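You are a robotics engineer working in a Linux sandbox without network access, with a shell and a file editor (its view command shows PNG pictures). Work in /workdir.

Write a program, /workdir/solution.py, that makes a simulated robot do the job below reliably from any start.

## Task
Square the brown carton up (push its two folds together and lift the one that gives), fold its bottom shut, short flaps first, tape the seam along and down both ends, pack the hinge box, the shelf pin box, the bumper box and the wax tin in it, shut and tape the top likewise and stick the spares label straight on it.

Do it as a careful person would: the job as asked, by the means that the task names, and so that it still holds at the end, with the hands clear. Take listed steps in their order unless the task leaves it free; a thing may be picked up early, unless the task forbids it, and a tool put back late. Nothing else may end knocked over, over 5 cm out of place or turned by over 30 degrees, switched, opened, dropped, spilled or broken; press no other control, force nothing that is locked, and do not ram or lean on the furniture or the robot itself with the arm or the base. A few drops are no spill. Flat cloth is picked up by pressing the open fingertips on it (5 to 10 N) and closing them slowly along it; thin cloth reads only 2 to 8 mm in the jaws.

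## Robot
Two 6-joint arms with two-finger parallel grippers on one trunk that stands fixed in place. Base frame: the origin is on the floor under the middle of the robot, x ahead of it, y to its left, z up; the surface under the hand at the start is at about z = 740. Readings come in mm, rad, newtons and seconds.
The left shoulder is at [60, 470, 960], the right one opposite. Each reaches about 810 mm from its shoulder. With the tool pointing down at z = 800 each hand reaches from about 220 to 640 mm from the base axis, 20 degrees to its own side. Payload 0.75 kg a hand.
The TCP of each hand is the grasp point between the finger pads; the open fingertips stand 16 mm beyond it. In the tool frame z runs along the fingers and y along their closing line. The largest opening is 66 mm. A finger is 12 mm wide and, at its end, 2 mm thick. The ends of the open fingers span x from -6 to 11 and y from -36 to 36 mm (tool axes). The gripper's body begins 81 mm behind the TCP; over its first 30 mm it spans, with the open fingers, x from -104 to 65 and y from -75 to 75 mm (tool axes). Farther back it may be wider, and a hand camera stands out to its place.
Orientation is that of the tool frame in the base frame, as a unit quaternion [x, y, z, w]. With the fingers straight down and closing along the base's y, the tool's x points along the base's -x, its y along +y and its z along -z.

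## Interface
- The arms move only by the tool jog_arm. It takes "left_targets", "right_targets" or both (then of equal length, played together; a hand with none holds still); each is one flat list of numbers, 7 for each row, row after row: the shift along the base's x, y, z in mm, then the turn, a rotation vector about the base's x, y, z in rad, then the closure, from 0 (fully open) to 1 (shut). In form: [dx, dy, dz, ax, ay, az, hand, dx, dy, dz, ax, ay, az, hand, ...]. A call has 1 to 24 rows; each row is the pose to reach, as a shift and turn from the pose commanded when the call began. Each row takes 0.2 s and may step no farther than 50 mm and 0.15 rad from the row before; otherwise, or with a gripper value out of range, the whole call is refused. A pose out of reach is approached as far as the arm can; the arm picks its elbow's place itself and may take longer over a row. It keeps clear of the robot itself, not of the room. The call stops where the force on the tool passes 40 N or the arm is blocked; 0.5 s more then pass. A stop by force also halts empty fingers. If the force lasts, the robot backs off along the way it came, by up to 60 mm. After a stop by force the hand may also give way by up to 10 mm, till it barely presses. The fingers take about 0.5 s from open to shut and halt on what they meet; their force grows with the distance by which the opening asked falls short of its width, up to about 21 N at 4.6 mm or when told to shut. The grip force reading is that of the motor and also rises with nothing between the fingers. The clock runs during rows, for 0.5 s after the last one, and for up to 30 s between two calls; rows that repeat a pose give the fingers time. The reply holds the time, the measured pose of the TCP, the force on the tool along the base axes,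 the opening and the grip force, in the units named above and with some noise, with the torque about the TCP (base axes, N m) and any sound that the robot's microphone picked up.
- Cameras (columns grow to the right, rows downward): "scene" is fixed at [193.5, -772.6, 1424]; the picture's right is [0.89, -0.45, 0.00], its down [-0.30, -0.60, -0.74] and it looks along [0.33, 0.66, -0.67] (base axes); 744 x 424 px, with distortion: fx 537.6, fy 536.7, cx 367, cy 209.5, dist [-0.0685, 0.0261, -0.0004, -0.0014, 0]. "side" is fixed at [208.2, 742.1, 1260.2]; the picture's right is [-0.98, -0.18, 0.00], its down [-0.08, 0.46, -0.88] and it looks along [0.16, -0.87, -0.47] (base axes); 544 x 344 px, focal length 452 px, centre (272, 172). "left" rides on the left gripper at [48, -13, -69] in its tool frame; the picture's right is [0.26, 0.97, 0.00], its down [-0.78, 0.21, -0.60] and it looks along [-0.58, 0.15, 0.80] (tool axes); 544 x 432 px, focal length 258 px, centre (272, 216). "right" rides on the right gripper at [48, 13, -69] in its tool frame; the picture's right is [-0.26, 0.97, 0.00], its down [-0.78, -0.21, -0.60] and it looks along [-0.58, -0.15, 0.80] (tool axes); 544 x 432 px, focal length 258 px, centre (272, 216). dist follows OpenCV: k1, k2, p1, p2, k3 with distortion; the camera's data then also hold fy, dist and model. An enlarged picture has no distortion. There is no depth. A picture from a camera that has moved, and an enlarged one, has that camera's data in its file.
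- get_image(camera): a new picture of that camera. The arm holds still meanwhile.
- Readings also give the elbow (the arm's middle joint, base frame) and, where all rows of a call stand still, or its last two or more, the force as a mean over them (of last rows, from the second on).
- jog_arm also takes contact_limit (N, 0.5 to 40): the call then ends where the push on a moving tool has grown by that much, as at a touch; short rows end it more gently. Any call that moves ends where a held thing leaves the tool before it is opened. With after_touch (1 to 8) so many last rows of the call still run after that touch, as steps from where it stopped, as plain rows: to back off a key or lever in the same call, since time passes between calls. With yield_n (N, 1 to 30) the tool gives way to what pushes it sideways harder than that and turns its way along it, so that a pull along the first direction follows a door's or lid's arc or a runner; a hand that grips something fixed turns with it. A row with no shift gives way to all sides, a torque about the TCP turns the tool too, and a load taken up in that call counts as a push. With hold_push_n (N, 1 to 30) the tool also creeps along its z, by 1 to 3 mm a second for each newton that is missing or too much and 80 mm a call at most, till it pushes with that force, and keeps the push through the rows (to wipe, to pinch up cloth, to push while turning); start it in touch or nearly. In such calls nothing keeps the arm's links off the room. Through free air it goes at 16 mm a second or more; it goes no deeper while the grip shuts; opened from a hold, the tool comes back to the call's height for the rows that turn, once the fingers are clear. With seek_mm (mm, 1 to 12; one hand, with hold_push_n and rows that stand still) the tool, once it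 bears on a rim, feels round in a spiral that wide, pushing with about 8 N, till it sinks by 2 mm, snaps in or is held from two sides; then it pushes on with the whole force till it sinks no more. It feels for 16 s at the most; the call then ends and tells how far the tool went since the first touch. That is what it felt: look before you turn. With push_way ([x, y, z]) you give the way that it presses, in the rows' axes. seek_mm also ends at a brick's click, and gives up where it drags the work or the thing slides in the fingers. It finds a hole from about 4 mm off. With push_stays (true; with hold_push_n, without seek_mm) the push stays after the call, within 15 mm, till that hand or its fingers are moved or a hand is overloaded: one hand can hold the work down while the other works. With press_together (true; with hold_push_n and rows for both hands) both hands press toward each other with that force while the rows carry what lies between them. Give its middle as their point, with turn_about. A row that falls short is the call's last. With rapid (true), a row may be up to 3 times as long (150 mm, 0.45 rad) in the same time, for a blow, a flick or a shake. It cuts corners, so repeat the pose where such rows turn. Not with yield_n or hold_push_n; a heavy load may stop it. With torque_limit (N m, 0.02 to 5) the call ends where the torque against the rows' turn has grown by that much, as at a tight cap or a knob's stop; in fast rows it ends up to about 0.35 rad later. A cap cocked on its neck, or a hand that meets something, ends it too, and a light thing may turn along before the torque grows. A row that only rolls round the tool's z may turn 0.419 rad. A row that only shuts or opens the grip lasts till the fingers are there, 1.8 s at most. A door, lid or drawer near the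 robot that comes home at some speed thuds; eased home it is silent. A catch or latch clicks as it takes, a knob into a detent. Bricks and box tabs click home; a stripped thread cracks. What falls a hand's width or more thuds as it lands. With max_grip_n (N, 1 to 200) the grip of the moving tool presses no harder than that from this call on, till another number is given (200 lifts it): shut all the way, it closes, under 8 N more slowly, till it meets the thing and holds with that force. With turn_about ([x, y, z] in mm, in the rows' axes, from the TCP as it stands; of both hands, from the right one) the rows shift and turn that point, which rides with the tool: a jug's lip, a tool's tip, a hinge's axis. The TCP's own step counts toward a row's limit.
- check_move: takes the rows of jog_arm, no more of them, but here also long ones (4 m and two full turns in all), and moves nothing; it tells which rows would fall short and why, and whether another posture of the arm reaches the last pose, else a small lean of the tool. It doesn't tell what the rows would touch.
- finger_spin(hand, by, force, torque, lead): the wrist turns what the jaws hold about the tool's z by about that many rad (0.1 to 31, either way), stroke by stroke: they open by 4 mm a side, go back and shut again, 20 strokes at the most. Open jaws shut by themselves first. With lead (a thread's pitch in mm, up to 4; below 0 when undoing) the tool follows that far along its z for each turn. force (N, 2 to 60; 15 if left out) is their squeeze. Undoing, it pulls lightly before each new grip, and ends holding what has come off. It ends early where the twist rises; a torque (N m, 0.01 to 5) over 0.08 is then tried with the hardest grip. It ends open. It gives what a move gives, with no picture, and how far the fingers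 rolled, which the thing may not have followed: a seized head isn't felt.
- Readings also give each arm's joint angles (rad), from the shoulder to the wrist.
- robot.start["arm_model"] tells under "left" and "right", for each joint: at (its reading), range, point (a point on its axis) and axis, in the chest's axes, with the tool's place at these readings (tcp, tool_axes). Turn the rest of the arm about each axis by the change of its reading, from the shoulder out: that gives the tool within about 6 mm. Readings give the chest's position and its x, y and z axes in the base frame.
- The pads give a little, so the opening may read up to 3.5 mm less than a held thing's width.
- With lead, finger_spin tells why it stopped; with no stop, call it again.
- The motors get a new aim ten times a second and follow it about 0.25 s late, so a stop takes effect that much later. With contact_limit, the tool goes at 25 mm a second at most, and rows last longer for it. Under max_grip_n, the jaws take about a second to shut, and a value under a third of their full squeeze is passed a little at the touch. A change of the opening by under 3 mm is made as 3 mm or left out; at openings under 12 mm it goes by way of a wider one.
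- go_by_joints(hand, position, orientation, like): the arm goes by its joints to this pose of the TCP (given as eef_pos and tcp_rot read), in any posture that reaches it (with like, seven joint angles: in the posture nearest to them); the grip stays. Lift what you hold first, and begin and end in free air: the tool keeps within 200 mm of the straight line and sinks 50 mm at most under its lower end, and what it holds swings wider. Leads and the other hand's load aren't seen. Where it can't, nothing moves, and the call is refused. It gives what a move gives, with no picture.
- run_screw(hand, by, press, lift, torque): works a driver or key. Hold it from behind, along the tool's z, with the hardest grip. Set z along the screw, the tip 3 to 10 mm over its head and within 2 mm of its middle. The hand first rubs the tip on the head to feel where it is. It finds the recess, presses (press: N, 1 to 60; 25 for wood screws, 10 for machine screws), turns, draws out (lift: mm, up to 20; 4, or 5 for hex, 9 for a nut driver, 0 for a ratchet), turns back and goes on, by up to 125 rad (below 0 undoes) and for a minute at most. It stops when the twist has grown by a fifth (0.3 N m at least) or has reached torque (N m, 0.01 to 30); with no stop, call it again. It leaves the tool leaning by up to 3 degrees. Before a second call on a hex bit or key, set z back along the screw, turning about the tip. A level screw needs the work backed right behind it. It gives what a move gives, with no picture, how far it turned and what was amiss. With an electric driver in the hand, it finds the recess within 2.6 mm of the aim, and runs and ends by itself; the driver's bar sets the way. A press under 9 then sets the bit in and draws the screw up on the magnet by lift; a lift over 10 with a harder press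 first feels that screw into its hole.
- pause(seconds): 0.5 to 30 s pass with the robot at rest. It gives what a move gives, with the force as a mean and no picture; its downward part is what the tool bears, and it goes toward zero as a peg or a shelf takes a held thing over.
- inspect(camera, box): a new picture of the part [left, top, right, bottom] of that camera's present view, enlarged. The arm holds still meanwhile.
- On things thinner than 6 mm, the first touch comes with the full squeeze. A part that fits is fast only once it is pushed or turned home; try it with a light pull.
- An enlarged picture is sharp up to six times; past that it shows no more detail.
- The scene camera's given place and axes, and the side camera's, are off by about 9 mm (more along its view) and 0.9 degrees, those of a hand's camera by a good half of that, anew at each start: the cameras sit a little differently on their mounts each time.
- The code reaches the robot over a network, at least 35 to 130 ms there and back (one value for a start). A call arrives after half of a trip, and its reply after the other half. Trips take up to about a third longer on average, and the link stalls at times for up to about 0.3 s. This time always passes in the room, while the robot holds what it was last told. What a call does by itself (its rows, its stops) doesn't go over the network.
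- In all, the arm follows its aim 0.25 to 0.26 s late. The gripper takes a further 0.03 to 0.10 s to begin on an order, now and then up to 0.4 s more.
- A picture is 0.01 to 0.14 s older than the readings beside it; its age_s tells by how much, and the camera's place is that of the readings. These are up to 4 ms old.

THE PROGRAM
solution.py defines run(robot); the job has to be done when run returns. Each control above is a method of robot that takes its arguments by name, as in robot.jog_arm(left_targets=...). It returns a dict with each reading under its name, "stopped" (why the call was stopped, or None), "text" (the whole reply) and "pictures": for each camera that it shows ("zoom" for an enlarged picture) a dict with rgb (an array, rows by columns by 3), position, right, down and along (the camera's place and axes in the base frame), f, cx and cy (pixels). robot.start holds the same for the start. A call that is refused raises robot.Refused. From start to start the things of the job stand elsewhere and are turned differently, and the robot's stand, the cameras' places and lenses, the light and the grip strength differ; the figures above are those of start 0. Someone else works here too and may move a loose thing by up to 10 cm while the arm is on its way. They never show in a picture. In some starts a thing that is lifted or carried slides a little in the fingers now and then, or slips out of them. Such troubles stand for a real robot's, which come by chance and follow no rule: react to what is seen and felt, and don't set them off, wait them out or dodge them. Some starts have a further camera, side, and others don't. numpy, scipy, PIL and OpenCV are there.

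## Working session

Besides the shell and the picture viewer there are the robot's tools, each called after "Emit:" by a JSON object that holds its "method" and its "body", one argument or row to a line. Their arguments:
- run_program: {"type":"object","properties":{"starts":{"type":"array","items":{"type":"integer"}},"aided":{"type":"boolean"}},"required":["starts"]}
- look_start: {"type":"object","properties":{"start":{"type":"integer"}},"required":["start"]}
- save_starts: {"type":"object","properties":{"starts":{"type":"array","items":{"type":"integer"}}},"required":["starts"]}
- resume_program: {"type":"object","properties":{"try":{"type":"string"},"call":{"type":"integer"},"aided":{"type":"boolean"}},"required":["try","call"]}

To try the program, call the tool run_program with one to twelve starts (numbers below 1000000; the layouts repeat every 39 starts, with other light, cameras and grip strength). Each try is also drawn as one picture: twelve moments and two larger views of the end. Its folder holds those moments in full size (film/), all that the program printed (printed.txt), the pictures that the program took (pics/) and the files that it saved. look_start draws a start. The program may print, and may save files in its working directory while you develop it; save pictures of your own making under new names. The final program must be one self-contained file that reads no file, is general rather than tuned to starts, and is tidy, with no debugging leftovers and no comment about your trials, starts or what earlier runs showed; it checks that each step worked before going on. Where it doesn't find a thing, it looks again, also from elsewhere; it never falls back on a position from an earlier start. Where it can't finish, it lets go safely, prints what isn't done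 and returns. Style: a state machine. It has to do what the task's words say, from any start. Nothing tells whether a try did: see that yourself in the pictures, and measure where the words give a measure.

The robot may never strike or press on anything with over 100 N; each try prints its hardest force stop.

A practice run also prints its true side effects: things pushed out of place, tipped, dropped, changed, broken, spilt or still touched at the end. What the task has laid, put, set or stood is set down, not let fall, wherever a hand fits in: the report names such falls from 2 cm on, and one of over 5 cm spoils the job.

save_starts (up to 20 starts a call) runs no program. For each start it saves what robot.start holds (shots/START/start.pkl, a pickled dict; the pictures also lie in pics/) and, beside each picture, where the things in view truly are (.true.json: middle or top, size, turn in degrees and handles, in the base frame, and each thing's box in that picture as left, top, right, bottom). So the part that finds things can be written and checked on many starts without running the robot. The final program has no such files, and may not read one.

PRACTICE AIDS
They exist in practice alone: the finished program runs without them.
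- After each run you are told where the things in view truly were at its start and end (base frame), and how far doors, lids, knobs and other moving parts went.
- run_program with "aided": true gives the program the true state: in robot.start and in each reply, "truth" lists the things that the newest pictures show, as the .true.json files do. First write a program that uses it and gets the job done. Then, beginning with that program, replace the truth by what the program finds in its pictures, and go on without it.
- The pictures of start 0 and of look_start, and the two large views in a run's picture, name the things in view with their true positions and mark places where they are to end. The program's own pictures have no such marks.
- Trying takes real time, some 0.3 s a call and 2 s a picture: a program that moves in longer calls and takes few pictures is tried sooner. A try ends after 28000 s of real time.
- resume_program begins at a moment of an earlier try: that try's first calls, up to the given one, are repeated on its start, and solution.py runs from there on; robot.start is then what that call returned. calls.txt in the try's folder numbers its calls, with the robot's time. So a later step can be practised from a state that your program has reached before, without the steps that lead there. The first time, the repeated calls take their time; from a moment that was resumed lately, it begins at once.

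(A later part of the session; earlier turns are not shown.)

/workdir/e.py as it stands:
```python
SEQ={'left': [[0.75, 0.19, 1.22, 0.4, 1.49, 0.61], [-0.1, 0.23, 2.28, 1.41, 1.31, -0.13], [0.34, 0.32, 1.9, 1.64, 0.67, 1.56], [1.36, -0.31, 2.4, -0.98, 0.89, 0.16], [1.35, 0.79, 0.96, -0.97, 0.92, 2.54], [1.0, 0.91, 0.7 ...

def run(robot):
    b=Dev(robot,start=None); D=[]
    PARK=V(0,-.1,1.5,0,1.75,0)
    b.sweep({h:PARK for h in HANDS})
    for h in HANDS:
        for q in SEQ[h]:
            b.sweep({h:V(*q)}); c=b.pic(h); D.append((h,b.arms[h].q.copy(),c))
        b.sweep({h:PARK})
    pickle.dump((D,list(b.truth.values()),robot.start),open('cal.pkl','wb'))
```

```bash
cd /workdir; ls; cat mk.sh; wc -l src/*; cat src/a_core.py
```

```text
ana.py
ba.py
cal
cal.pkl
design.py
dev.py
dry.py
e.py
e1.py
fit.py
gen.py
idn.py
lay.py
lay2.py
lg.py
lib0.py
lr.sh
mk.sh
mont.py
off.py
pics
plot.py
runs
sfm.py
shots
solution.py
src
start0
t.py
t2.py
v
#!/bin/bash
cat src/*.py dev.py e.py > solution.py; date +%T
  346 src/a_core.py
  272 src/b_vision.py
  179 src/c_world.py
  102 src/d_worker.py
  899 total
import itertools
from collections import Counter, namedtuple

import cv2
import numpy as np
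from scipy.spatial.transform import Rotation

LEFT, RIGHT = "left", "right"
HANDS = (LEFT, RIGHT)
SIDE = {LEFT: 1, RIGHT: -1}
TABLE = 740.0


class Failure(Exception):
    """A step did not work."""


# ------------------------------------------------------------------ geometry

def vec(*values):
    return np.array(values, float)


EX, EY, EZ = np.eye(3)
ZERO = np.zeros(3)
DOWN = np.diag([-1.0, 1.0, -1.0])


def unit(v):
    return np.asarray(v, float) / np.linalg.norm(v)


def turn(rotvec):
    return cv2.Rodrigues(np.asarray(rotvec, float))[0]


def turn_of(matrix):
    return Rotation.from_matrix(matrix).as_rotvec()


def rx(degrees):
    return turn(EX * np.radians(degrees))


def ry(degrees):
    return turn(EY * np.radians(degrees))


def rz(degrees):
    return turn(EZ * np.radians(degrees))


def frame(z, y):
    """Axes with this z and a y as near as can be to the given one."""
    z = unit(z)
    y = unit(y - z * np.dot(y, z))
    return np.column_stack([np.cross(y, z), y, z])


def heading(v):
    return np.degrees(np.arctan2(v[1], v[0]))


def wrap(angle, period=2 * np.pi):
    return (angle + period / 2) % period - period / 2


def blend(a, b, k):
    """The pose at the share k of the way from pose a to pose b."""
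    return a[0] + k * (b[0] - a[0]), turn(k * turn_of(b[1] @ a[1].T)) @ a[1]


def apart(a, b):
    """Distance and angle between two poses."""
    return np.linalg.norm(a[0] - b[0]), np.arccos(np.clip((np.trace(a[1].T @ b[1]) - 1) / 2, -1, 1))


def dense(way):
    """A way of poses with more poses in between."""
    poses = way[:1]
    for a, b in zip(way, way[1:]):
        distance, angle = apart(a, b)
        poses += [blend(a, b, k) for k in np.linspace(0, 1, 2 + int(max(distance / 35, angle / 0.25)))[1:]]
    return poses


def shifted(pose, shift):
    return pose[0] + shift, pose[1]


def lean(back, degrees):
    """Tool axes that lean from upright toward a level direction, with the camera underneath."""
    return frame(-EZ - np.tan(np.radians(degrees)) * back, np.cross(back, EZ))


def tip_at(point, R, x=10.0, y=0.0):
    """The pose with these axes that brings a point of the fingertips' plane to a place."""
    return point - R @ vec(x, y, 16), R


# ---------------------------------------------------------------------- arms

class Arm:
    """Kinematics, calibration and servo model of one arm.

    Joint vectors are motor readings. The robot's rows refer to the nominal
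    chain; `pose` and `solve` refer to the calibrated one."""

    UPPER, FORE, HAND = np.hypot(60, 300), 300.0, 199.7
    LIMITS = np.array([[-3.05, -1.81, 0.55, -3.05, -1.83, -3.05], [3.05, 1.22, 3.0, 3.05, 2.19, 3.05]])
    STIFFNESS = vec(65, 400, 400, 70, 120, 50)
    SAG = vec(0, 0.0023, 0.0023, 0.013, 0.009, 0.006)
    STICTION = vec(0.004, 0.009, 0.007, 0.004, 0.002, 0.004)
    TOOL = np.array([[0.0, 0, 1], [0, 1, 0], [-1, 0, 0]])

    def __init__(self, hand):
        self.hand = hand
        self.sense = -SIDE[hand]
        self.shoulder = vec(60, 470 * SIDE[hand], 960)
        self.errors = np.zeros(18)  # joint offsets, base shift and tilt, camera shift and tilt
        self.q = self.command = self.goal = None
        self.slip = np.zeros(6)
        self.grip = 0.0
        self.load = ZERO
        self.carried = np.zeros((0, 3))  # points on what the hand holds
        self.table_tone = None

    @property
    def aim(self):
        return self.pose(self.goal)

    def chain(self, q):
        """Nominal TCP, tool axes, and each joint's point and axis."""
        s = self.sense
        points, axes, at, R = [], [], self.shoulder, np.eye(3)
        links = ((s * EZ, q[0], ZERO), (EY, q[1], vec(60, 0, 300)), (EY, q[2] - np.pi / 2, self.FORE * EX),
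                 (s * EX, q[3], ZERO), (EY, q[4], ZERO), (s * EX, q[5], self.HAND * EX))
        for axis, angle, link in links:
            points.append(at)
            axes.append(R @ axis)
            R = R @ turn(axis * angle)
            at = at + R @ link
        return at, R @ self.TOOL, np.array(points), np.array(axes)

    def pose(self, q=None, errors=None):
        e = self.errors if errors is None else errors
        p, R = self.chain((self.q if q is None else q) + e[:6])[:2]
        tilt = turn(e[9:12])
        return self.shoulder + e[6:9] + tilt @ (p - self.shoulder), tilt @ R

    def solutions(self, p, R):
        """The two wrist postures for a pose; none if it is out of reach."""
        tilt = turn(self.errors[9:12])
        R = tilt.T @ R
        w = tilt.T @ (p - self.shoulder - self.errors[6:9]) - R[:, 2] * self.HAND
        cos_elbow = (w @ w - self.UPPER ** 2 - self.FORE ** 2) / (2 * self.UPPER * self.FORE)
        if abs(cos_elbow) > 1:
            return []
        elbow, bend, waist = np.arccos(cos_elbow), np.arctan2(60, 300), np.arctan2(w[1], w[0])
        lift = (np.arctan2(np.hypot(w[0], w[1]), w[2]) - bend
                - np.arctan2(self.FORE * np.sin(elbow), self.UPPER + self.FORE * np.cos(elbow)))
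        M = (turn(EZ * waist) @ turn(EY * (lift + elbow + bend - np.pi / 2))).T @ R @ self.TOOL.T
        s = self.sense
        return [wrap(vec(s * waist, lift, elbow + bend, s * np.arctan2(k * M[1, 0], -k * M[2, 0]),
                         k * np.arccos(np.clip(M[0, 0], -1, 1)), s * np.arctan2(k * M[0, 1], k * M[0, 2]))
                     - self.errors[:6]) for k in (1, -1)]

    def track(self, poses, q):
        """Joint angles along poses, going on from q without a jump; None if out of reach."""
        out = []
        for p, R in poses:
            options = [q + wrap(s - q) for s in self.solutions(p, R)]
            if not options:
                return None
            q = min(options, key=lambda s: np.abs(s - q).sum())
            out.append(q)
        return np.array(out)

    def margin(self, Q):
        """How far a joint track stays from the joint limits and from the straight wrist."""
        if Q is None:
            return -9.0
        Q = np.atleast_2d(Q)
        return min((Q - self.LIMITS[0]).min(), (self.LIMITS[1] - Q).min(), np.abs(Q[:, 4]).min() - 0.1)

    def between(self, postures):
        """A joint track through postures, in steps that fit into a row each."""
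        track = [postures[0]]
        for a, b in zip(postures, postures[1:]):
            poses = [self.chain(q)[:2] for q in np.linspace(a, b, 7)]
            rows = max(6 * max(d / 42, angle / 0.135) for d, angle in map(apart, poses, poses[1:]))
            track += list(np.linspace(a, b, int(max(rows, np.abs(b - a).max() / 0.2)) + 2)[1:])
        return np.array(track)

    def lead(self, q, force=ZERO):
        """How far the command must run ahead of q against gravity and friction, and to exert a force."""
        p, R, points, axes = self.chain(q)
        elbow, wrist = points[2], points[3]
        masses = ((0.8, (self.shoulder + elbow) / 2, 2), (0.9, (elbow + wrist) / 2, 3), (0.3, wrist, 3),
                  (0.75, p + R @ vec(-15, 0, -110), 6))
        weight = sum(9.81e-3 * m * np.cross(axes, c - points)[:, 2] * (np.arange(6) < n) for m, c, n in masses)
        push = np.cross(axes, p - points) @ (force + self.load) / 1000
        return self.SAG * weight + self.STICTION * self.slip + push / self.STIFFNESS


class Rig:
    """The robot in the calibrated frame."""

    def __init__(self, robot):
        self.robot = robot
        self.arms = {h: Arm(h) for h in HANDS}
        self.reply = None
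        self.read(robot.start)
        for arm in self.arms.values():
            self.rebase(arm)

    def read(self, reply):
        if "left_joint angles" not in reply:
            return reply
        self.reply = reply
        for h, arm in self.arms.items():
            arm.q = np.delete(np.array(reply[h + "_joint angles"], float), 2)
        return reply

    @staticmethod
    def rebase(arm):
        """The hand is free: what it was told follows from where it is."""
        arm.command = arm.q + arm.lead(arm.q)
        arm.goal = arm.q

    def pose(self, hand):
        return self.arms[hand].pose()

    def force(self, hand):
        return np.array(self.reply[hand + "_wrist_force"], float)

    def opening(self, hand):
        return self.reply[hand + "_opening"]

    def play(self, commands, **options):
        """Send joint commands, equally many for each hand; returns why the robot stopped, if it did."""
        poses = {h: [self.arms[h].chain(q)[:2] for q in [self.arms[h].command, *Q]] for h, Q in commands.items()}
        limit = 2.9 if options.get("rapid") else 0.97
        rows = {h: [] for h in commands}
        for i in range(len(next(iter(commands.values())))):
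            gaps = [apart(P[i], P[i + 1]) for P in poses.values()]
            n = max(1, int(np.ceil(max(max(d / 50, a / 0.15) for d, a in gaps) / limit)))
            for h, P in poses.items():
                rows[h] += [blend(P[i], P[i + 1], k / n) for k in range(1, n + 1)]
        origin = {h: P[0] for h, P in poses.items()}
        for first in range(0, len(next(iter(rows.values()))), 24):
            targets = {}
            for h, P in rows.items():
                p0, R0 = origin[h]
                part = P[first:first + 24]
                targets[h + "_targets"] = [float(x) for p, R in part
                                           for x in (*(p - p0), *turn_of(R @ R0.T), self.arms[h].grip)]
                origin[h] = part[-1]
            stopped = self.read(self.robot.jog_arm(**targets, **options))["stopped"]
            if stopped:
                for h in commands:
                    self.arms[h].command = self.arms[h].goal = self.arms[h].q
                return stopped
        for h, Q in commands.items():
            self.arms[h].command = Q[-1]
        return None

    def follow(self, tracks, forces=None, free=True, rest=1, **options):
        """Run joint tracks. forces: what each hand is to exert, one vector or one for each point of its track."""
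        commands = {}
        for h, Q in tracks.items():
            arm = self.arms[h]
            F = np.broadcast_to((forces or {}).get(h, ZERO), (len(Q), 3))
            last, out = arm.goal if forces and h in forces else arm.q, []
            for q, f in zip(Q, F):
                arm.slip, last = np.clip(arm.slip + (q - last) / 0.002, -1, 1), q
                out.append(q + arm.lead(q, f))
            commands[h] = out + out[-1:] * rest
        stopped = self.play(commands, **options)
        for h, Q in tracks.items():
            if not stopped:
                if free and not forces:
                    self.rebase(self.arms[h])
                self.arms[h].goal = Q[-1]
        return stopped

    def move(self, ways, step=35.0, forces=None, **options):
        """Move in straight lines through waypoints (pose lists of equal length), the hands in step.

        forces: for each hand one vector, or one for the start and one for each waypoint."""
        ways = {h: [self.arms[h].aim, *way] for h, way in ways.items()}
        shares = []
        for i in range(len(next(iter(ways.values()))) - 1):
            gaps = [apart(way[i], way[i + 1]) for way in ways.values()]
            n = max(1, int(np.ceil(max(max(d / step, a / min(0.13, step / 150)) for d, a in gaps))))
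            shares += [(i, k / n) for k in range(1, n + 1)]
        tracks, pushes = {}, {}
        for h, way in ways.items():
            arm = self.arms[h]
            tracks[h] = arm.track([blend(way[i], way[i + 1], k) for i, k in shares], arm.q)
            if tracks[h] is None or (tracks[h] < arm.LIMITS[0] - 0.02).any() or (tracks[h] > arm.LIMITS[1] + 0.02).any():
                raise Failure(f"the {h} arm cannot reach {np.round(way[-1][0])}")
            if forces and h in forces:
                F = np.broadcast_to(forces[h], (len(way), 3))
                pushes[h] = np.array([F[i] + k * (F[i + 1] - F[i]) for i, k in shares])
        return self.follow(tracks, pushes, **options)

    def place(self, goals, within=2.0, tries=2, **options):
        """Bring free hands to poses and correct what is left."""
        for _ in range(tries + 1):
            stopped = self.move({h: [goal] for h, goal in goals.items()}, **options)
            gaps = {h: apart(self.pose(h), goal) for h, goal in goals.items()}
            goals = {h: goal for h, goal in goals.items() if gaps[h][0] > within or gaps[h][1] > within / 100}
            if stopped or not goals:
                return stopped
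        return None

    def sweep(self, routes):
        """Go by the joints through postures, which is for free air only; a straight wrist is passed in one quick row."""
        for _ in range(3):
            for h, arm in ((h, self.arms[h]) for h in routes):
                route = [arm.q, *routes[h]]
                while flips := [i for i in range(1, len(route)) if route[i - 1][4] * route[i][4] < 0]:
                    before, after = route[flips[0] - 1:flips[0] + 1]
                    near = before + (after - before) * before[4] / (before[4] - after[4])
                    near[4] = 0.21 * np.sign(before[4])
                    self.interpolate({h: [*route[1:flips[0]], near]})
                    self.follow({h: [arm.q - 2 * near[4] * np.eye(6)[4]]}, rapid=True)
                    route = [after, *route[flips[0]:]]
                routes[h] = route[1:]
            self.interpolate(routes)
            routes = {h: route[-1:] for h, route in routes.items() if np.abs(self.arms[h].q - route[-1]).max() > 0.25}
            if not routes:
                return
        raise Failure("an arm did not get to its posture")

    def interpolate(self, routes):
        tracks = {h: self.arms[h].between([self.arms[h].q, *route])[1:] for h, route in routes.items()}
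        rows = max(map(len, tracks.values()))
        if self.follow({h: Q[np.minimum(np.arange(rows), len(Q) - 1)] for h, Q in tracks.items()}):
            raise Failure("an arm was stopped on its way")

    def grip(self, closures, **options):
        for h, closure in closures.items():
            self.arms[h].grip = closure
        return self.play({h: [self.arms[h].command] * 2 for h in closures}, **options)
```

```bash
cd /workdir; cat src/b_vision.py
```

```text
# ------------------------------------------------------------------ pictures

def corners(*spans):
    """The corners of the box with these spans along x, y and z."""
    return np.array(list(itertools.product(*spans)), float)


def drum(x, y, radius, heights):
    """Points round an upright cylinder."""
    return np.array([(x + radius * np.cos(a), y + radius * np.sin(a), z)
                     for a in np.linspace(0, 2 * np.pi, 24, endpoint=False) for z in heights])


def finger(opening, side):
    """Points that enclose one finger, in the tool frame."""
    inner = side * opening / 2
    return np.vstack([corners((-3, 10), (inner, inner + side * 3), (16,)),
                      corners((-36, 25), (inner, inner + side * 38), (-62,))])


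COLOURS = {  # mean and spread of warmth and of distance from green, against the table's
    "table": ((0.03, 0.0), (0.11, 0.04)), "grey": ((0.01, 0.165), (0.09, 0.04)),
    "card": ((0.35, 0.14), (0.09, 0.045)), "tape": ((0.8, 0.07), (0.13, 0.08)),
    "blue": ((-0.55, 0.17), (0.13, 0.09)), "red": ((0.55, 0.72), (0.2, 0.15)),
    "green": ((-0.05, -0.4), (0.15, 0.07)), "yellow": ((1.15, -0.5), (0.3, 0.15))}


class View:
    """A picture of a hand camera, placed by the arm's calibration."""

    def __init__(self, arm, picture, opening):
        self.arm, self.q, self.opening = arm, arm.q, opening
        self.rgb, self.f, self.centre = picture["rgb"], picture["f"], vec(picture["cx"], picture["cy"]) - 0.5
        p, R = arm.chain(arm.q)[:2]
        axes = Rotation.from_matrix(np.column_stack([picture[k] for k in ("right", "down", "along")])).as_matrix()
        self.mount = R.T @ (picture["position"] - p), R.T @ axes
        self.settle()

    def placed(self, errors):
        p, R = self.arm.pose(self.q, errors)
        return p + R @ (self.mount[0] + errors[12:15]), R @ turn(errors[15:18]) @ self.mount[1]

    def settle(self):
        """Take the arm's present calibration over."""
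        self.at, self.axes = self.placed(self.arm.errors)
        self.shares, self.known = None, {}
        p, R = self.arm.pose(self.q)
        self.hidden = cv2.dilate(self.paint([p + finger(self.opening, s) @ R.T for s in (1, -1)]), np.ones((15, 15))) > 0

    def project(self, points):
        local = (points - self.at) @ self.axes
        return self.centre + self.f * local[..., :2] / np.maximum(local[..., 2:], 5)

    def rays(self, pixels):
        """Unit directions in the camera's own axes."""
        local = np.insert((pixels - self.centre) / self.f, 2, 1, axis=-1)
        return local / np.linalg.norm(local, axis=-1, keepdims=True)

    def outlines(self, solids):
        """The outlines of convex solids, as far as they are in front of the camera, in sixteenths of a pixel."""
        for points in solids:
            depth = (points - self.at) @ self.axes[:, 2] - 10
            if depth.max() <= 0:
                continue
            if depth.min() < 0:
                near, far = points[depth <= 0], points[depth > 0, None]
                share = depth[depth > 0, None] / (depth[depth > 0, None] - depth[depth <= 0])
                points = np.vstack([far[:, 0], (far + share[..., None] * (near - far)).reshape(-1, 3)])
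            yield cv2.convexHull((self.project(points) * 16).round().astype(np.int32))

    def paint(self, solids):
        """A mask of what these convex solids cover."""
        mask = np.zeros(self.rgb.shape[:2], np.uint8)
        for outline in self.outlines(solids):
            cv2.fillConvexPoly(mask, outline, 1, shift=4)
        return mask

    def tones(self):
        """For each pixel: how warm it is, how far from green, and how bright, all as logarithms."""
        r, g, b = np.moveaxis(np.log(cv2.GaussianBlur(self.rgb.astype(np.float32), (0, 0), 0.8) + 6), 2, 0)
        return np.dstack([0.6 * (r - g) - 0.8 * (b - g), 0.8 * (r - g) + 0.6 * (b - g), (r + g + b) / 3])

    def evidence(self, own, maybe=()):
        """1 where a pixel has one of the own colours, -1 where it has not, 0 where that tells nothing."""
        if self.shares is None:
            tones = self.tones() - self.arm.table_tone
            cost = np.array([(((tones[..., :2] - mean) / spread) ** 2).sum(2) for mean, spread in COLOURS.values()],
                            np.float32)
            odds = np.exp((cost.min(0) - cost) / 2)
            self.shares = dict(zip(COLOURS, (odds / odds.sum(0)).astype(np.float16)))
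            grey, bright = self.shares.pop("grey"), np.clip(tones[..., 2] / 0.2 + 0.5, 0, 1)
            self.shares.update(white=grey * bright, dark=grey * (1 - bright))
            self.lit = np.clip((tones[..., 2] + 1.9) / 0.4, 0, 1) * ~self.hidden
        if (own, maybe) not in self.known:
            plus, zero = (sum(self.shares[c].astype(np.float32) for c in group) for group in (own, maybe))
            self.known[own, maybe] = ((2 * plus + zero - 1) * self.lit).astype(np.float32)
        return self.known[own, maybe]

    def total(self, solids, image):
        """The sum of an image over what the solids cover."""
        outlines = list(self.outlines(solids))
        if not outlines:
            return 0.0
        points = np.vstack(outlines)[:, 0] // 16
        low = np.maximum(points.min(0) - 1, 0)
        part = image[low[1]:max(points[:, 1].max() + 2, 0), low[0]:max(points[:, 0].max() + 2, 0)]
        if not part.size:
            return 0.0
        mask = np.zeros(part.shape, np.uint8)
        for outline in outlines:
            cv2.fillConvexPoly(mask, outline - low * 16, 1, shift=4)
        return cv2.mean(part, mask)[0] * cv2.countNonZero(mask)

    def from_above(self, image, grid):
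        """An image of this view resampled at a grid of points; zero where they are not seen."""
        pixels = self.project(grid).astype(np.float32)
        pixels[(grid - self.at) @ self.axes[:, 2] < 50] = -99
        return cv2.remap(image, pixels, None, cv2.INTER_LINEAR)


def level_grid(xs, ys, z):
    return np.dstack([*np.meshgrid(xs, ys, indexing="ij"), np.full((len(xs), len(ys)), z)])


# --------------------------------------------------------------- calibration

def features(view):
    """Pixels and descriptors of features, found in the picture as it is and as seen from above."""
    sift, pitch = cv2.SIFT_create(contrastThreshold=0.012), 0.8
    grey, clear = cv2.cvtColor(view.rgb, cv2.COLOR_RGB2GRAY), (~view.hidden).astype(np.uint8)
    grid = level_grid(np.arange(200, 820, pitch), np.arange(-600, 400, pitch), TABLE + 10)
    near = np.linalg.norm(grid - view.at, axis=2) < 600
    pixels, descriptors = [], []
    for flat in (False, True):
        image, mask = grey, clear
        if flat:
            image, mask = view.from_above(grey, grid), cv2.erode(view.from_above(clear, grid) * near, np.ones((9, 9)))
        points, found = sift.detectAndCompute(image, mask)
        if points:
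            spots = np.array([point.pt for point in points]) - 0.25
            pixels.append(view.project(grid[0, 0] + pitch * spots[:, ::-1] @ np.eye(2, 3)) if flat else spots)
            descriptors.append(np.sqrt(found / found.sum(1, keepdims=True)))
    return (np.vstack(pixels), np.vstack(descriptors)) if pixels else None


def matches(views):
    """Features seen twice: the two views' numbers and the two pixels of each."""
    found, rows = [features(view) for view in views], []
    for i, j in itertools.combinations([k for k, f in enumerate(found) if f and len(f[0]) > 20], 2):
        likeness = found[i][1] @ found[j][1].T
        best = likeness.argmax(1)
        second, first = (1 - np.partition(likeness, -2, 1)[:, -2:]).T
        keep = (first < 0.64 * second) & (likeness.argmax(0)[best] == np.arange(len(best)))
        a, b = found[i][0][keep], found[j][0][best[keep]]
        if len(a) >= 12:
            flat = [(u - views[k].centre) / views[k].f for k, u in ((i, a), (j, b))]
            fits = cv2.findEssentialMat(*flat, np.eye(3), cv2.RANSAC, 0.999, 1.5 / views[i].f)[1]
            if fits is not None and fits.sum() >= 12:
                rows += [(i, j, *u, *v) for u, v, ok in zip(a, b, fits.ravel()) if ok]
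    rows = np.array(rows).reshape(-1, 6)
    return rows[:, :2].astype(int), rows[:, 2:].reshape(-1, 2, 2)


def calibrate(views):
    """Find the errors of both arms from what their cameras saw twice; returns the points seen."""
    pairs, pixels = matches(views)
    if len(pairs) < 600:
        raise Failure("the cameras see too little to calibrate the arms")
    spread = np.repeat([0.012, 0.05, 2.5, 0.009, 6.0, 0.011], 3)
    rays, owners = views[0].rays(pixels), [HANDS.index(view.arm.hand) for view in views]

    def sights(x):
        errors = x.reshape(2, -1) * spread
        at, axes = map(np.array, zip(*[view.placed(errors[k]) for view, k in zip(views, owners)]))
        return at[pairs], np.einsum("nkij,nkj->nki", axes[pairs], rays)

    def misses(x):
        at, way = sights(x)
        base = at[:, 1] - at[:, 0]
        return (views[0].f * (np.cross(way[:, 0], way[:, 1]) * base).sum(1)
                / np.linalg.norm(np.cross(base[:, None], way), axis=(1, 2)))

    x = np.zeros(36)
    for scale in (30, 20, 20, 10, 10, 5, 5, 3, 2, 2, 1, 1, 1, 0.7, 0.7):
        miss = misses(x)
        slopes = np.array([misses(x + 1e-4 * d) - miss for d in np.eye(36)]) / 1e-4
        weights = 0.5 / (1 + (miss / scale) ** 2) ** 2 / scale ** 2
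        x = x - np.linalg.solve(slopes * weights @ slopes.T + np.eye(36), slopes @ (weights * miss) + x)
    good = np.abs(misses(x)) < 1
    if good.mean() < 0.5:
        raise Failure("the calibration of the arms does not fit the pictures")
    for view, k in zip(views, owners):
        view.arm.errors = x.reshape(2, -1)[k] * spread
        view.settle()
    at, way = (a[good] for a in sights(x))
    wide = (way[:, 0] * way[:, 1]).sum(1) < np.cos(0.3)
    across = np.eye(3) - way[wide, :, :, None] * way[wide, :, None, :]
    return np.linalg.solve(across.sum(1), np.einsum("nkij,nkj->ni", across, at[wide])[..., None])[..., 0]


def table_tone(views):
    """The colour of the table as this camera renders it."""
    patch = [corners((260, 600), (-550, 300), (TABLE,))]
    tones = np.vstack([view.tones()[(view.paint(patch) > 0) & ~view.hidden][::7] for view in views])
    tone = vec(0.03, -0.16, 0)
    for _ in range(5):
        tone = np.median(tones[(np.abs(tones - tone)[:, :2] < (0.2, 0.06)).all(1)], axis=0)
    return tone.astype(np.float32)


# ------------------------------------------------------------ finding things

def placed(solids, x, y, yaw, z=TABLE):
    """Solids given about their foot, put at a place."""
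    R = rz(yaw)
    return [vec(x, y, z) + points @ R.T for points in solids]


def climb(score, start, steps, rounds=5):
    """Pattern search for the top of a score; the steps halve in each round."""
    x, steps = np.array(start, float), np.array(steps, float)
    best = score(x)
    for _ in range(rounds):
        for _ in range(12):
            before = x
            for step in np.diag(steps)[steps > 0]:
                for trial in (x + step, x - step):
                    if (value := score(trial)) > best:
                        x, best = trial, value
                        break
            if x is before:
                break
            if (value := score(2 * x - before)) > best:
                x, best = 2 * x - before, value
        steps = steps / 2
    return x, best


def fit(views, shape, colours, starts, steps, rounds=5):
    """The values for which shape(*values) covers the colours best, and how well it does, from -1 to 1."""
    images = [view.evidence(*colours) for view in views]

    def score(values):
        solids = shape(*values)
        return sum(view.total(solids, image) for view, image in zip(views, images))

    starts = sorted(starts, key=score, reverse=True)[:3]
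    rough = max((climb(score, start, steps, 2) for start in starts), key=lambda result: result[1])[0]
    values, best = climb(score, rough, np.array(steps) / 4, rounds - 2)
    seen = sum(view.total(shape(*values), np.abs(image)) for view, image in zip(views, images))
    return values, best / max(seen, 150)


def likely_places(views, solids, colours, yaws, region):
    """For each yaw, the place within the region where the top of a thing matches the pictures best."""
    pitch, top = 4.0, max(points[:, 2].max() for points in solids)
    grid = level_grid(np.arange(60, 860, pitch), np.arange(-860, 620, pitch), TABLE + top)
    plan = sum(view.from_above(view.evidence(*colours), grid) for view in views)
    plan /= 0.5 + sum(view.from_above(np.abs(view.evidence(*colours)), grid) for view in views)
    allowed = region(grid[..., :2])
    reach = int(max(np.hypot(*points[:, :2].T).max() for points in solids) / pitch) + 1
    places = []
    for yaw in yaws:
        kernel = np.zeros((2 * reach + 1,) * 2, np.float32)
        for points in solids:
            outline = ((points @ rz(yaw).T)[:, 1::-1] / pitch + reach).round().astype(np.int32)
            cv2.fillConvexPoly(kernel, cv2.convexHull(outline), 1)
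        match = np.where(allowed, cv2.filter2D(plan, -1, kernel, borderType=cv2.BORDER_CONSTANT), -np.inf)
        places.append((*grid.reshape(-1, 3)[match.argmax(), :2], yaw))
    return places
```

```bash
cd /workdir; cat src/c_world.py; cat src/d_worker.py
```

```text
# --------------------------------------------------------------------- world

class Box(namedtuple("Box", "centre axes half")):
    SIGNS = corners((-1, 1), (-1, 1), (-1, 1))

    @classmethod
    def spanning(cls, *spans):
        low, high = np.array(spans, float).T
        return cls((low + high) / 2, np.eye(3), (high - low) / 2)

    def moved(self, p, R):
        return Box(p + R @ self.centre, R @ self.axes, self.half)

    def points(self, pitch=None):
        """The corners, or points all over the faces."""
        signs = self.SIGNS
        if pitch:
            signs = corners(*[np.linspace(-1, 1, 2 + int(2 * h / pitch)) for h in self.half])
            signs = signs[np.abs(signs).max(1) == 1]
        return self.centre + (signs * self.half) @ self.axes.T


def distances(points, boxes):
    """How far each point is from the nearest box, up to 80 mm; below zero inside one."""
    nearest = np.full(points.shape[:-1], 80.0)
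    cloud = points.reshape(-1, 3)
    low, high = cloud.min(0) - 80, cloud.max(0) + 80
    for box in boxes:
        extent = np.abs(box.axes) @ box.half
        if (box.centre + extent < low).any() or (box.centre - extent > high).any():
            continue
        out = np.abs((points - box.centre) @ box.axes) - box.half
        nearest = np.minimum(nearest, np.linalg.norm(np.maximum(out, 0), axis=-1) + np.minimum(out.max(-1), 0))
    return nearest


TRUNK = Box.spanning((-200, 184), (-560, 560), (0, 833))
TOP = Box.spanning((100, 1000), (-1200, 600), (0, TABLE))
HAND_BODY = np.vstack([Box.spanning(*spans).points(22) for spans in (
    ((-35, 35), (-75, 75), (-97, -72)), ((38, 64), (-34, 34), (-94, -68)),
    ((-115, -40), (-21, 21), (-132, -88)), ((-38, 38), (-38, 38), (-180, -97)))])


def hand_points(opening):
    """Points on the hand, in the tool frame."""
    fingers = [(x, side * (opening / 2 + y), z) for side in (1, -1) for z in np.linspace(16, -60, 7)
               for x in (-3 - 0.36 * (16 - z), 10 + 0.16 * (16 - z)) for y in (0, 3 + 0.36 * (16 - z))]
    return np.vstack([fingers, HAND_BODY])


class Table:
    """The outline of the table top."""

    def __init__(self, views):
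        grid = level_grid(np.arange(188, 900, 4.0), np.arange(-900, 620, 4.0), TABLE)
        votes = sum(view.from_above(np.maximum(view.evidence(("table",)), 0), grid) for view in views)
        mask = cv2.morphologyEx((votes > 0.9).astype(np.uint8), cv2.MORPH_OPEN, np.ones((5, 5)))
        _, labels, stats, _ = cv2.connectedComponentsWithStats(mask)
        cells = grid[(mask > 0) & (stats[labels, cv2.CC_STAT_AREA] > 400)]
        if len(cells) < 3000:
            raise Failure("the table was not found")
        self.outline = cv2.convexHull(cells[:, :2].astype(np.float32))[:, 0].astype(float)
        self.front = np.arange(188, 400.0)[np.argmax(self.inside(corners(np.arange(188, 400), (-150,))) > 0)]

    def inside(self, points):
        """How far points lie inside the outline."""
        sides = np.roll(self.outline, -1, 0) - self.outline
        normals = sides[:, ::-1] * (-1, 1) / np.linalg.norm(sides, axis=1, keepdims=True)
        return (points[..., :2] @ normals.T - (self.outline * normals).sum(1)).min(-1)


class Thing:
    """A rigid thing that stands on the table: what shows of it in which colours, and the room it takes."""

    def __init__(self, name, solids, colours, bulk, yaws, area):
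        self.name, self.solids, self.colours, self.bulk, self.yaws = name, solids, colours, bulk, yaws
        self.area = np.array(area, float).T
        self.place, self.foot = None, TABLE

    def pose(self, place=None):
        x, y, yaw = self.place if place is None else place
        return vec(x, y, self.foot), rz(yaw)

    def boxes(self, place=None):
        return [box.moved(*self.pose(place)) for box in self.bulk]

    def shape(self, x, y, yaw):
        return placed(self.solids, x, y, yaw, self.foot)

    def refit(self, views, starts=None):
        """Take the place over that these views show near the known one, if they show the thing well."""
        place, quality = fit(views, self.shape, self.colours, starts or [self.place], (5, 5, 6 * (len(self.yaws) > 1)))
        if quality > 0.45:
            self.place = place
        return quality > 0.45

    def search(self, views, table):
        def region(points):
            return (table.inside(points) > 0) & ((points >= self.area[0]) & (points <= self.area[1])).all(-1)

        self.foot = TABLE
        return self.refit(views, likely_places(views, self.solids, self.colours, self.yaws, region))


class Good(Thing):
    """One of the things to pack; its long side is its x."""

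    def __init__(self, name, colour, length, width, height, is_round=False):
        self.size, self.is_round = vec(length, width, height), is_round
        box = Box(EZ * height / 2, np.eye(3), self.size / 2 - vec(2, 2, 0) * is_round)
        solid = drum(0, 0, width / 2, (0, height)) if is_round else box.points()
        super().__init__(name, [solid], ((colour,), ("white",)), [box], [0] if is_round else range(0, 180, 15),
                         ((180, 720), (-330, 600)))


class Carton:
    """The carton as four walls and eight flaps.

    Its frame lies in the middle of the walls, y along the long ones and z toward the end that is worked on.
    Lying, that end faces the robot. Flap angles run from 0, in line with the wall, to 90, shut."""

    HALF = vec(87, 122, 50.5)  # to the middle of the board
    BOARD, FLAP, SHORT_HINGE = 3.5, 85.0, 46.0
    COLOURS = (("card",), ("dark", "tape"))
    FLAT = Thing("flat carton", [np.vstack([corners((-135, 135), (204,), (0, 7)),
                                            corners((-135, 135), (35, -204), (3, 13.5))])],
                 (("card",), ("dark",)), [Box.spanning((-137, 137), (-206, 206), (0, 14))], range(-54, 55, 6),
                 ((260, 660), (-520, 60)))

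    def __init__(self):
        self.place = None
        self.lying, self.floored = True, False  # floored: the other end is shut
        self.shear = 90.0  # the angle between the walls
        self.short, self.long = np.zeros(2), np.zeros(2)  # left and right; far and near

    def pose(self, place=None, shear=None):
        x, y, yaw = self.place if place is None else place
        if self.lying:
            return vec(x, y, TABLE + 2 + 87 * np.sin(np.radians(shear or self.shear))), rz(yaw) @ ry(-90)
        return vec(x, y, TABLE + (52.5 if self.floored else 136)), rz(yaw)

    def boxes(self, place=None, shear=None, short=None, long=None):
        across = rz((shear or self.shear) - 90)[:, 0]
        upper = [*(self.long if long is None else long), *(self.short if short is None else short)]
        walls = [(s * 87 * across, s * EY, 122, 50.5) for s in (1, -1)]
        walls += [(s * 122 * EY, -s * across, 87, self.SHORT_HINGE) for s in (1, -1)]
        boxes = []
        for (middle, along, reach, hinge), angle in zip(walls, np.radians(upper)):
            out = np.cross(along, EZ)
            boxes.append(Box(middle, np.column_stack([along, EZ, out]), vec(reach + 1, 50.5, 1.75)))
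            for end, bend in ((1, angle), (-1, np.pi / 2 * self.floored)):
                way = end * np.cos(bend) * EZ - np.sin(bend) * out
                boxes.append(Box(middle + end * hinge * EZ + way * self.FLAP / 2,
                                 np.column_stack([along, way, np.cross(along, way)]), vec(reach - 2, self.FLAP / 2, 1.75)))
        pose = self.pose(place, shear)
        return [box.moved(*pose) for box in boxes]


def level(arms, points, things):
    """Turn and shift both calibrations so that points seen on the tops of things get their known heights."""
    middle, rows, misses = vec(420, -100, TABLE), [], []
    for thing in things:
        p, R = thing.pose()
        local, solid = (points - p) @ R, thing.solids[0]
        top = np.interp(local[:, 1], (35, 204), (13.5, 7)) if thing is Carton.FLAT else solid[:, 2].max()
        miss = top - local[:, 2]
        on = (np.abs(local[:, :2]) < solid[:, :2].max(0) - 6).all(1) & (np.abs(miss) < 8)
        for side in (local[:, 1] > 0, local[:, 1] <= 0):
            if (on & side).sum() >= 10:
                x, y = points[on & side, :2].mean(0) - middle[:2]
                rows.append((1, y, -x))
                misses.append(np.median(miss[on & side]))
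    priors = np.diag([1 / 4, 1 / 0.006, 1 / 0.006])
    lift, *tilt = np.linalg.lstsq(np.vstack([*rows, priors]), [*misses, 0, 0, 0], rcond=None)[0]
    for arm in arms:
        arm.errors[6:9] += lift * EZ + np.cross([*tilt, 0], arm.shoulder - middle)
        arm.errors[9:11] += tilt


# ------------------------------------------------------- moving among things

class Worker(Rig):
    """The robot with what it knows of the things around it."""

    PARK = vec(0, -0.1, 1.5, 0, 1.75, 0)

    def __init__(self, robot):
        super().__init__(robot)
        self.things = []

    def obstacles(self, *without):
        return [TRUNK, *(box for thing in self.things if thing.place is not None and thing not in without
                         for box in thing.boxes())]

    def other_arm(self, hand):
        arm = self.arms[LEFT if hand == RIGHT else RIGHT]
        return [Box.spanning((-115, 65), (-75, 75), (-240, -60)).moved(*arm.pose()),
                Box.spanning((-25, 20), (-50, 50), (-60, 16)).moved(*arm.pose())]

    def clearance(self, hand, Q, boxes, grip=None):
        """How far the hand, its load and the forearm stay from boxes, for each posture of a track."""
        arm = self.arms[hand]
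        local = np.vstack([hand_points(66 * (1 - (arm.grip if grip is None else grip))), arm.carried])
        hands, forearms = [], []
        for q in Q:
            p, R = arm.pose(q)
            hands.append(p + local @ R.T)
            forearms.append(np.linspace(*arm.chain(q + arm.errors[:6])[2][2:4], 7))
        return np.minimum(distances(np.array(hands), boxes).min(1), distances(np.array(forearms), boxes).min(1) - 45)

    def rate(self, hand, way, boxes=(), grip=None, start=None):
        """The best joint track along a way, and a mark: 1 is comfortable, 0 is the limit of what can be done."""
        arm, poses = self.arms[hand], dense(way)
        best = -9.0, None
        for q in arm.solutions(*poses[0]) if start is None else [start]:
            Q = arm.track(poses, q)
            mark = min(arm.margin(Q) / 0.15, 1)
            if mark > 0 and boxes:
                mark = min(mark, self.clearance(hand, Q, boxes, grip).min() / 10)
            mark -= 0.01 * np.abs(q - arm.q).sum()
            if mark > best[0]:
                best = mark, Q
        return best

    def choose(self, hand, options, way_of, boxes=(), grip=None):
        """The first option whose way is comfortable, else the best; with the posture to begin in."""
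        best = -0.1, None, None
        for option in options:
            mark, Q = self.rate(hand, way_of(option), boxes, grip)
            if mark > best[0]:
                best = mark, option, Q[0]
            if mark > 0.85:
                break
        if best[2] is None:
            raise Failure(f"the {hand} hand finds no way to do this step")
        return best[1:]

    def raised(self, hand, q, height):
        """A posture above this one, drawn toward the shoulder as far as the reach demands."""
        arm = self.arms[hand]
        p, R = arm.pose(q)
        for back in (0, 40, 80, 120):
            Q = arm.track(dense([(p, R), (p + height * EZ + back * unit((arm.shoulder - p) * (1, 1, 0)), R)]), q)
            if arm.margin(Q) > 0:
                return Q[-1]
        return q

    def route(self, hand, goal):
        """Postures that lead to a goal clear of everything."""
        arm, boxes = self.arms[hand], [TOP, *self.obstacles(), *self.other_arm(hand)]
        wanted = min(22, self.clearance(hand, [arm.q, goal], boxes).min() - 2)
        best = -np.inf, None
        for up, down, via in ((0, 0, 0), (0, 80, 0), (80, 0, 0), (80, 80, 0), (0, 160, 0), (160, 0, 0), (160, 160, 0),
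                              (0, 0, 1), (100, 100, 1), (240, 240, 0), (200, 200, 1)):
            route = [*[self.raised(hand, arm.q, up)] * (up > 0), *[self.PARK] * via,
                     *[self.raised(hand, goal, down)] * (down > 0), goal]
            room = self.clearance(hand, arm.between([arm.q, *route]), boxes).min()
            if room >= wanted:
                return route
            best = max(best, (room, route), key=lambda item: item[0])
        if best[0] < min(0, wanted - 5):
            raise Failure(f"the {hand} arm finds no free way")
        return best[1]

    def travel(self, goals, grip=None):
        """Bring the arms into postures through free air."""
        for h in goals:
            if grip is not None:
                self.arms[h].grip = grip
        self.sweep({h: self.route(h, q) for h, q in goals.items()})

    def view(self, hand):
        return View(self.arms[hand], self.robot.get_image(camera=hand)["pictures"][hand], self.opening(hand))

    def heard(self, sound):
        return sum(line.count(sound) for line in self.reply["text"].splitlines() if line.startswith("heard"))

    def wait(self, seconds):
        self.read(self.robot.pause(seconds=seconds))
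```

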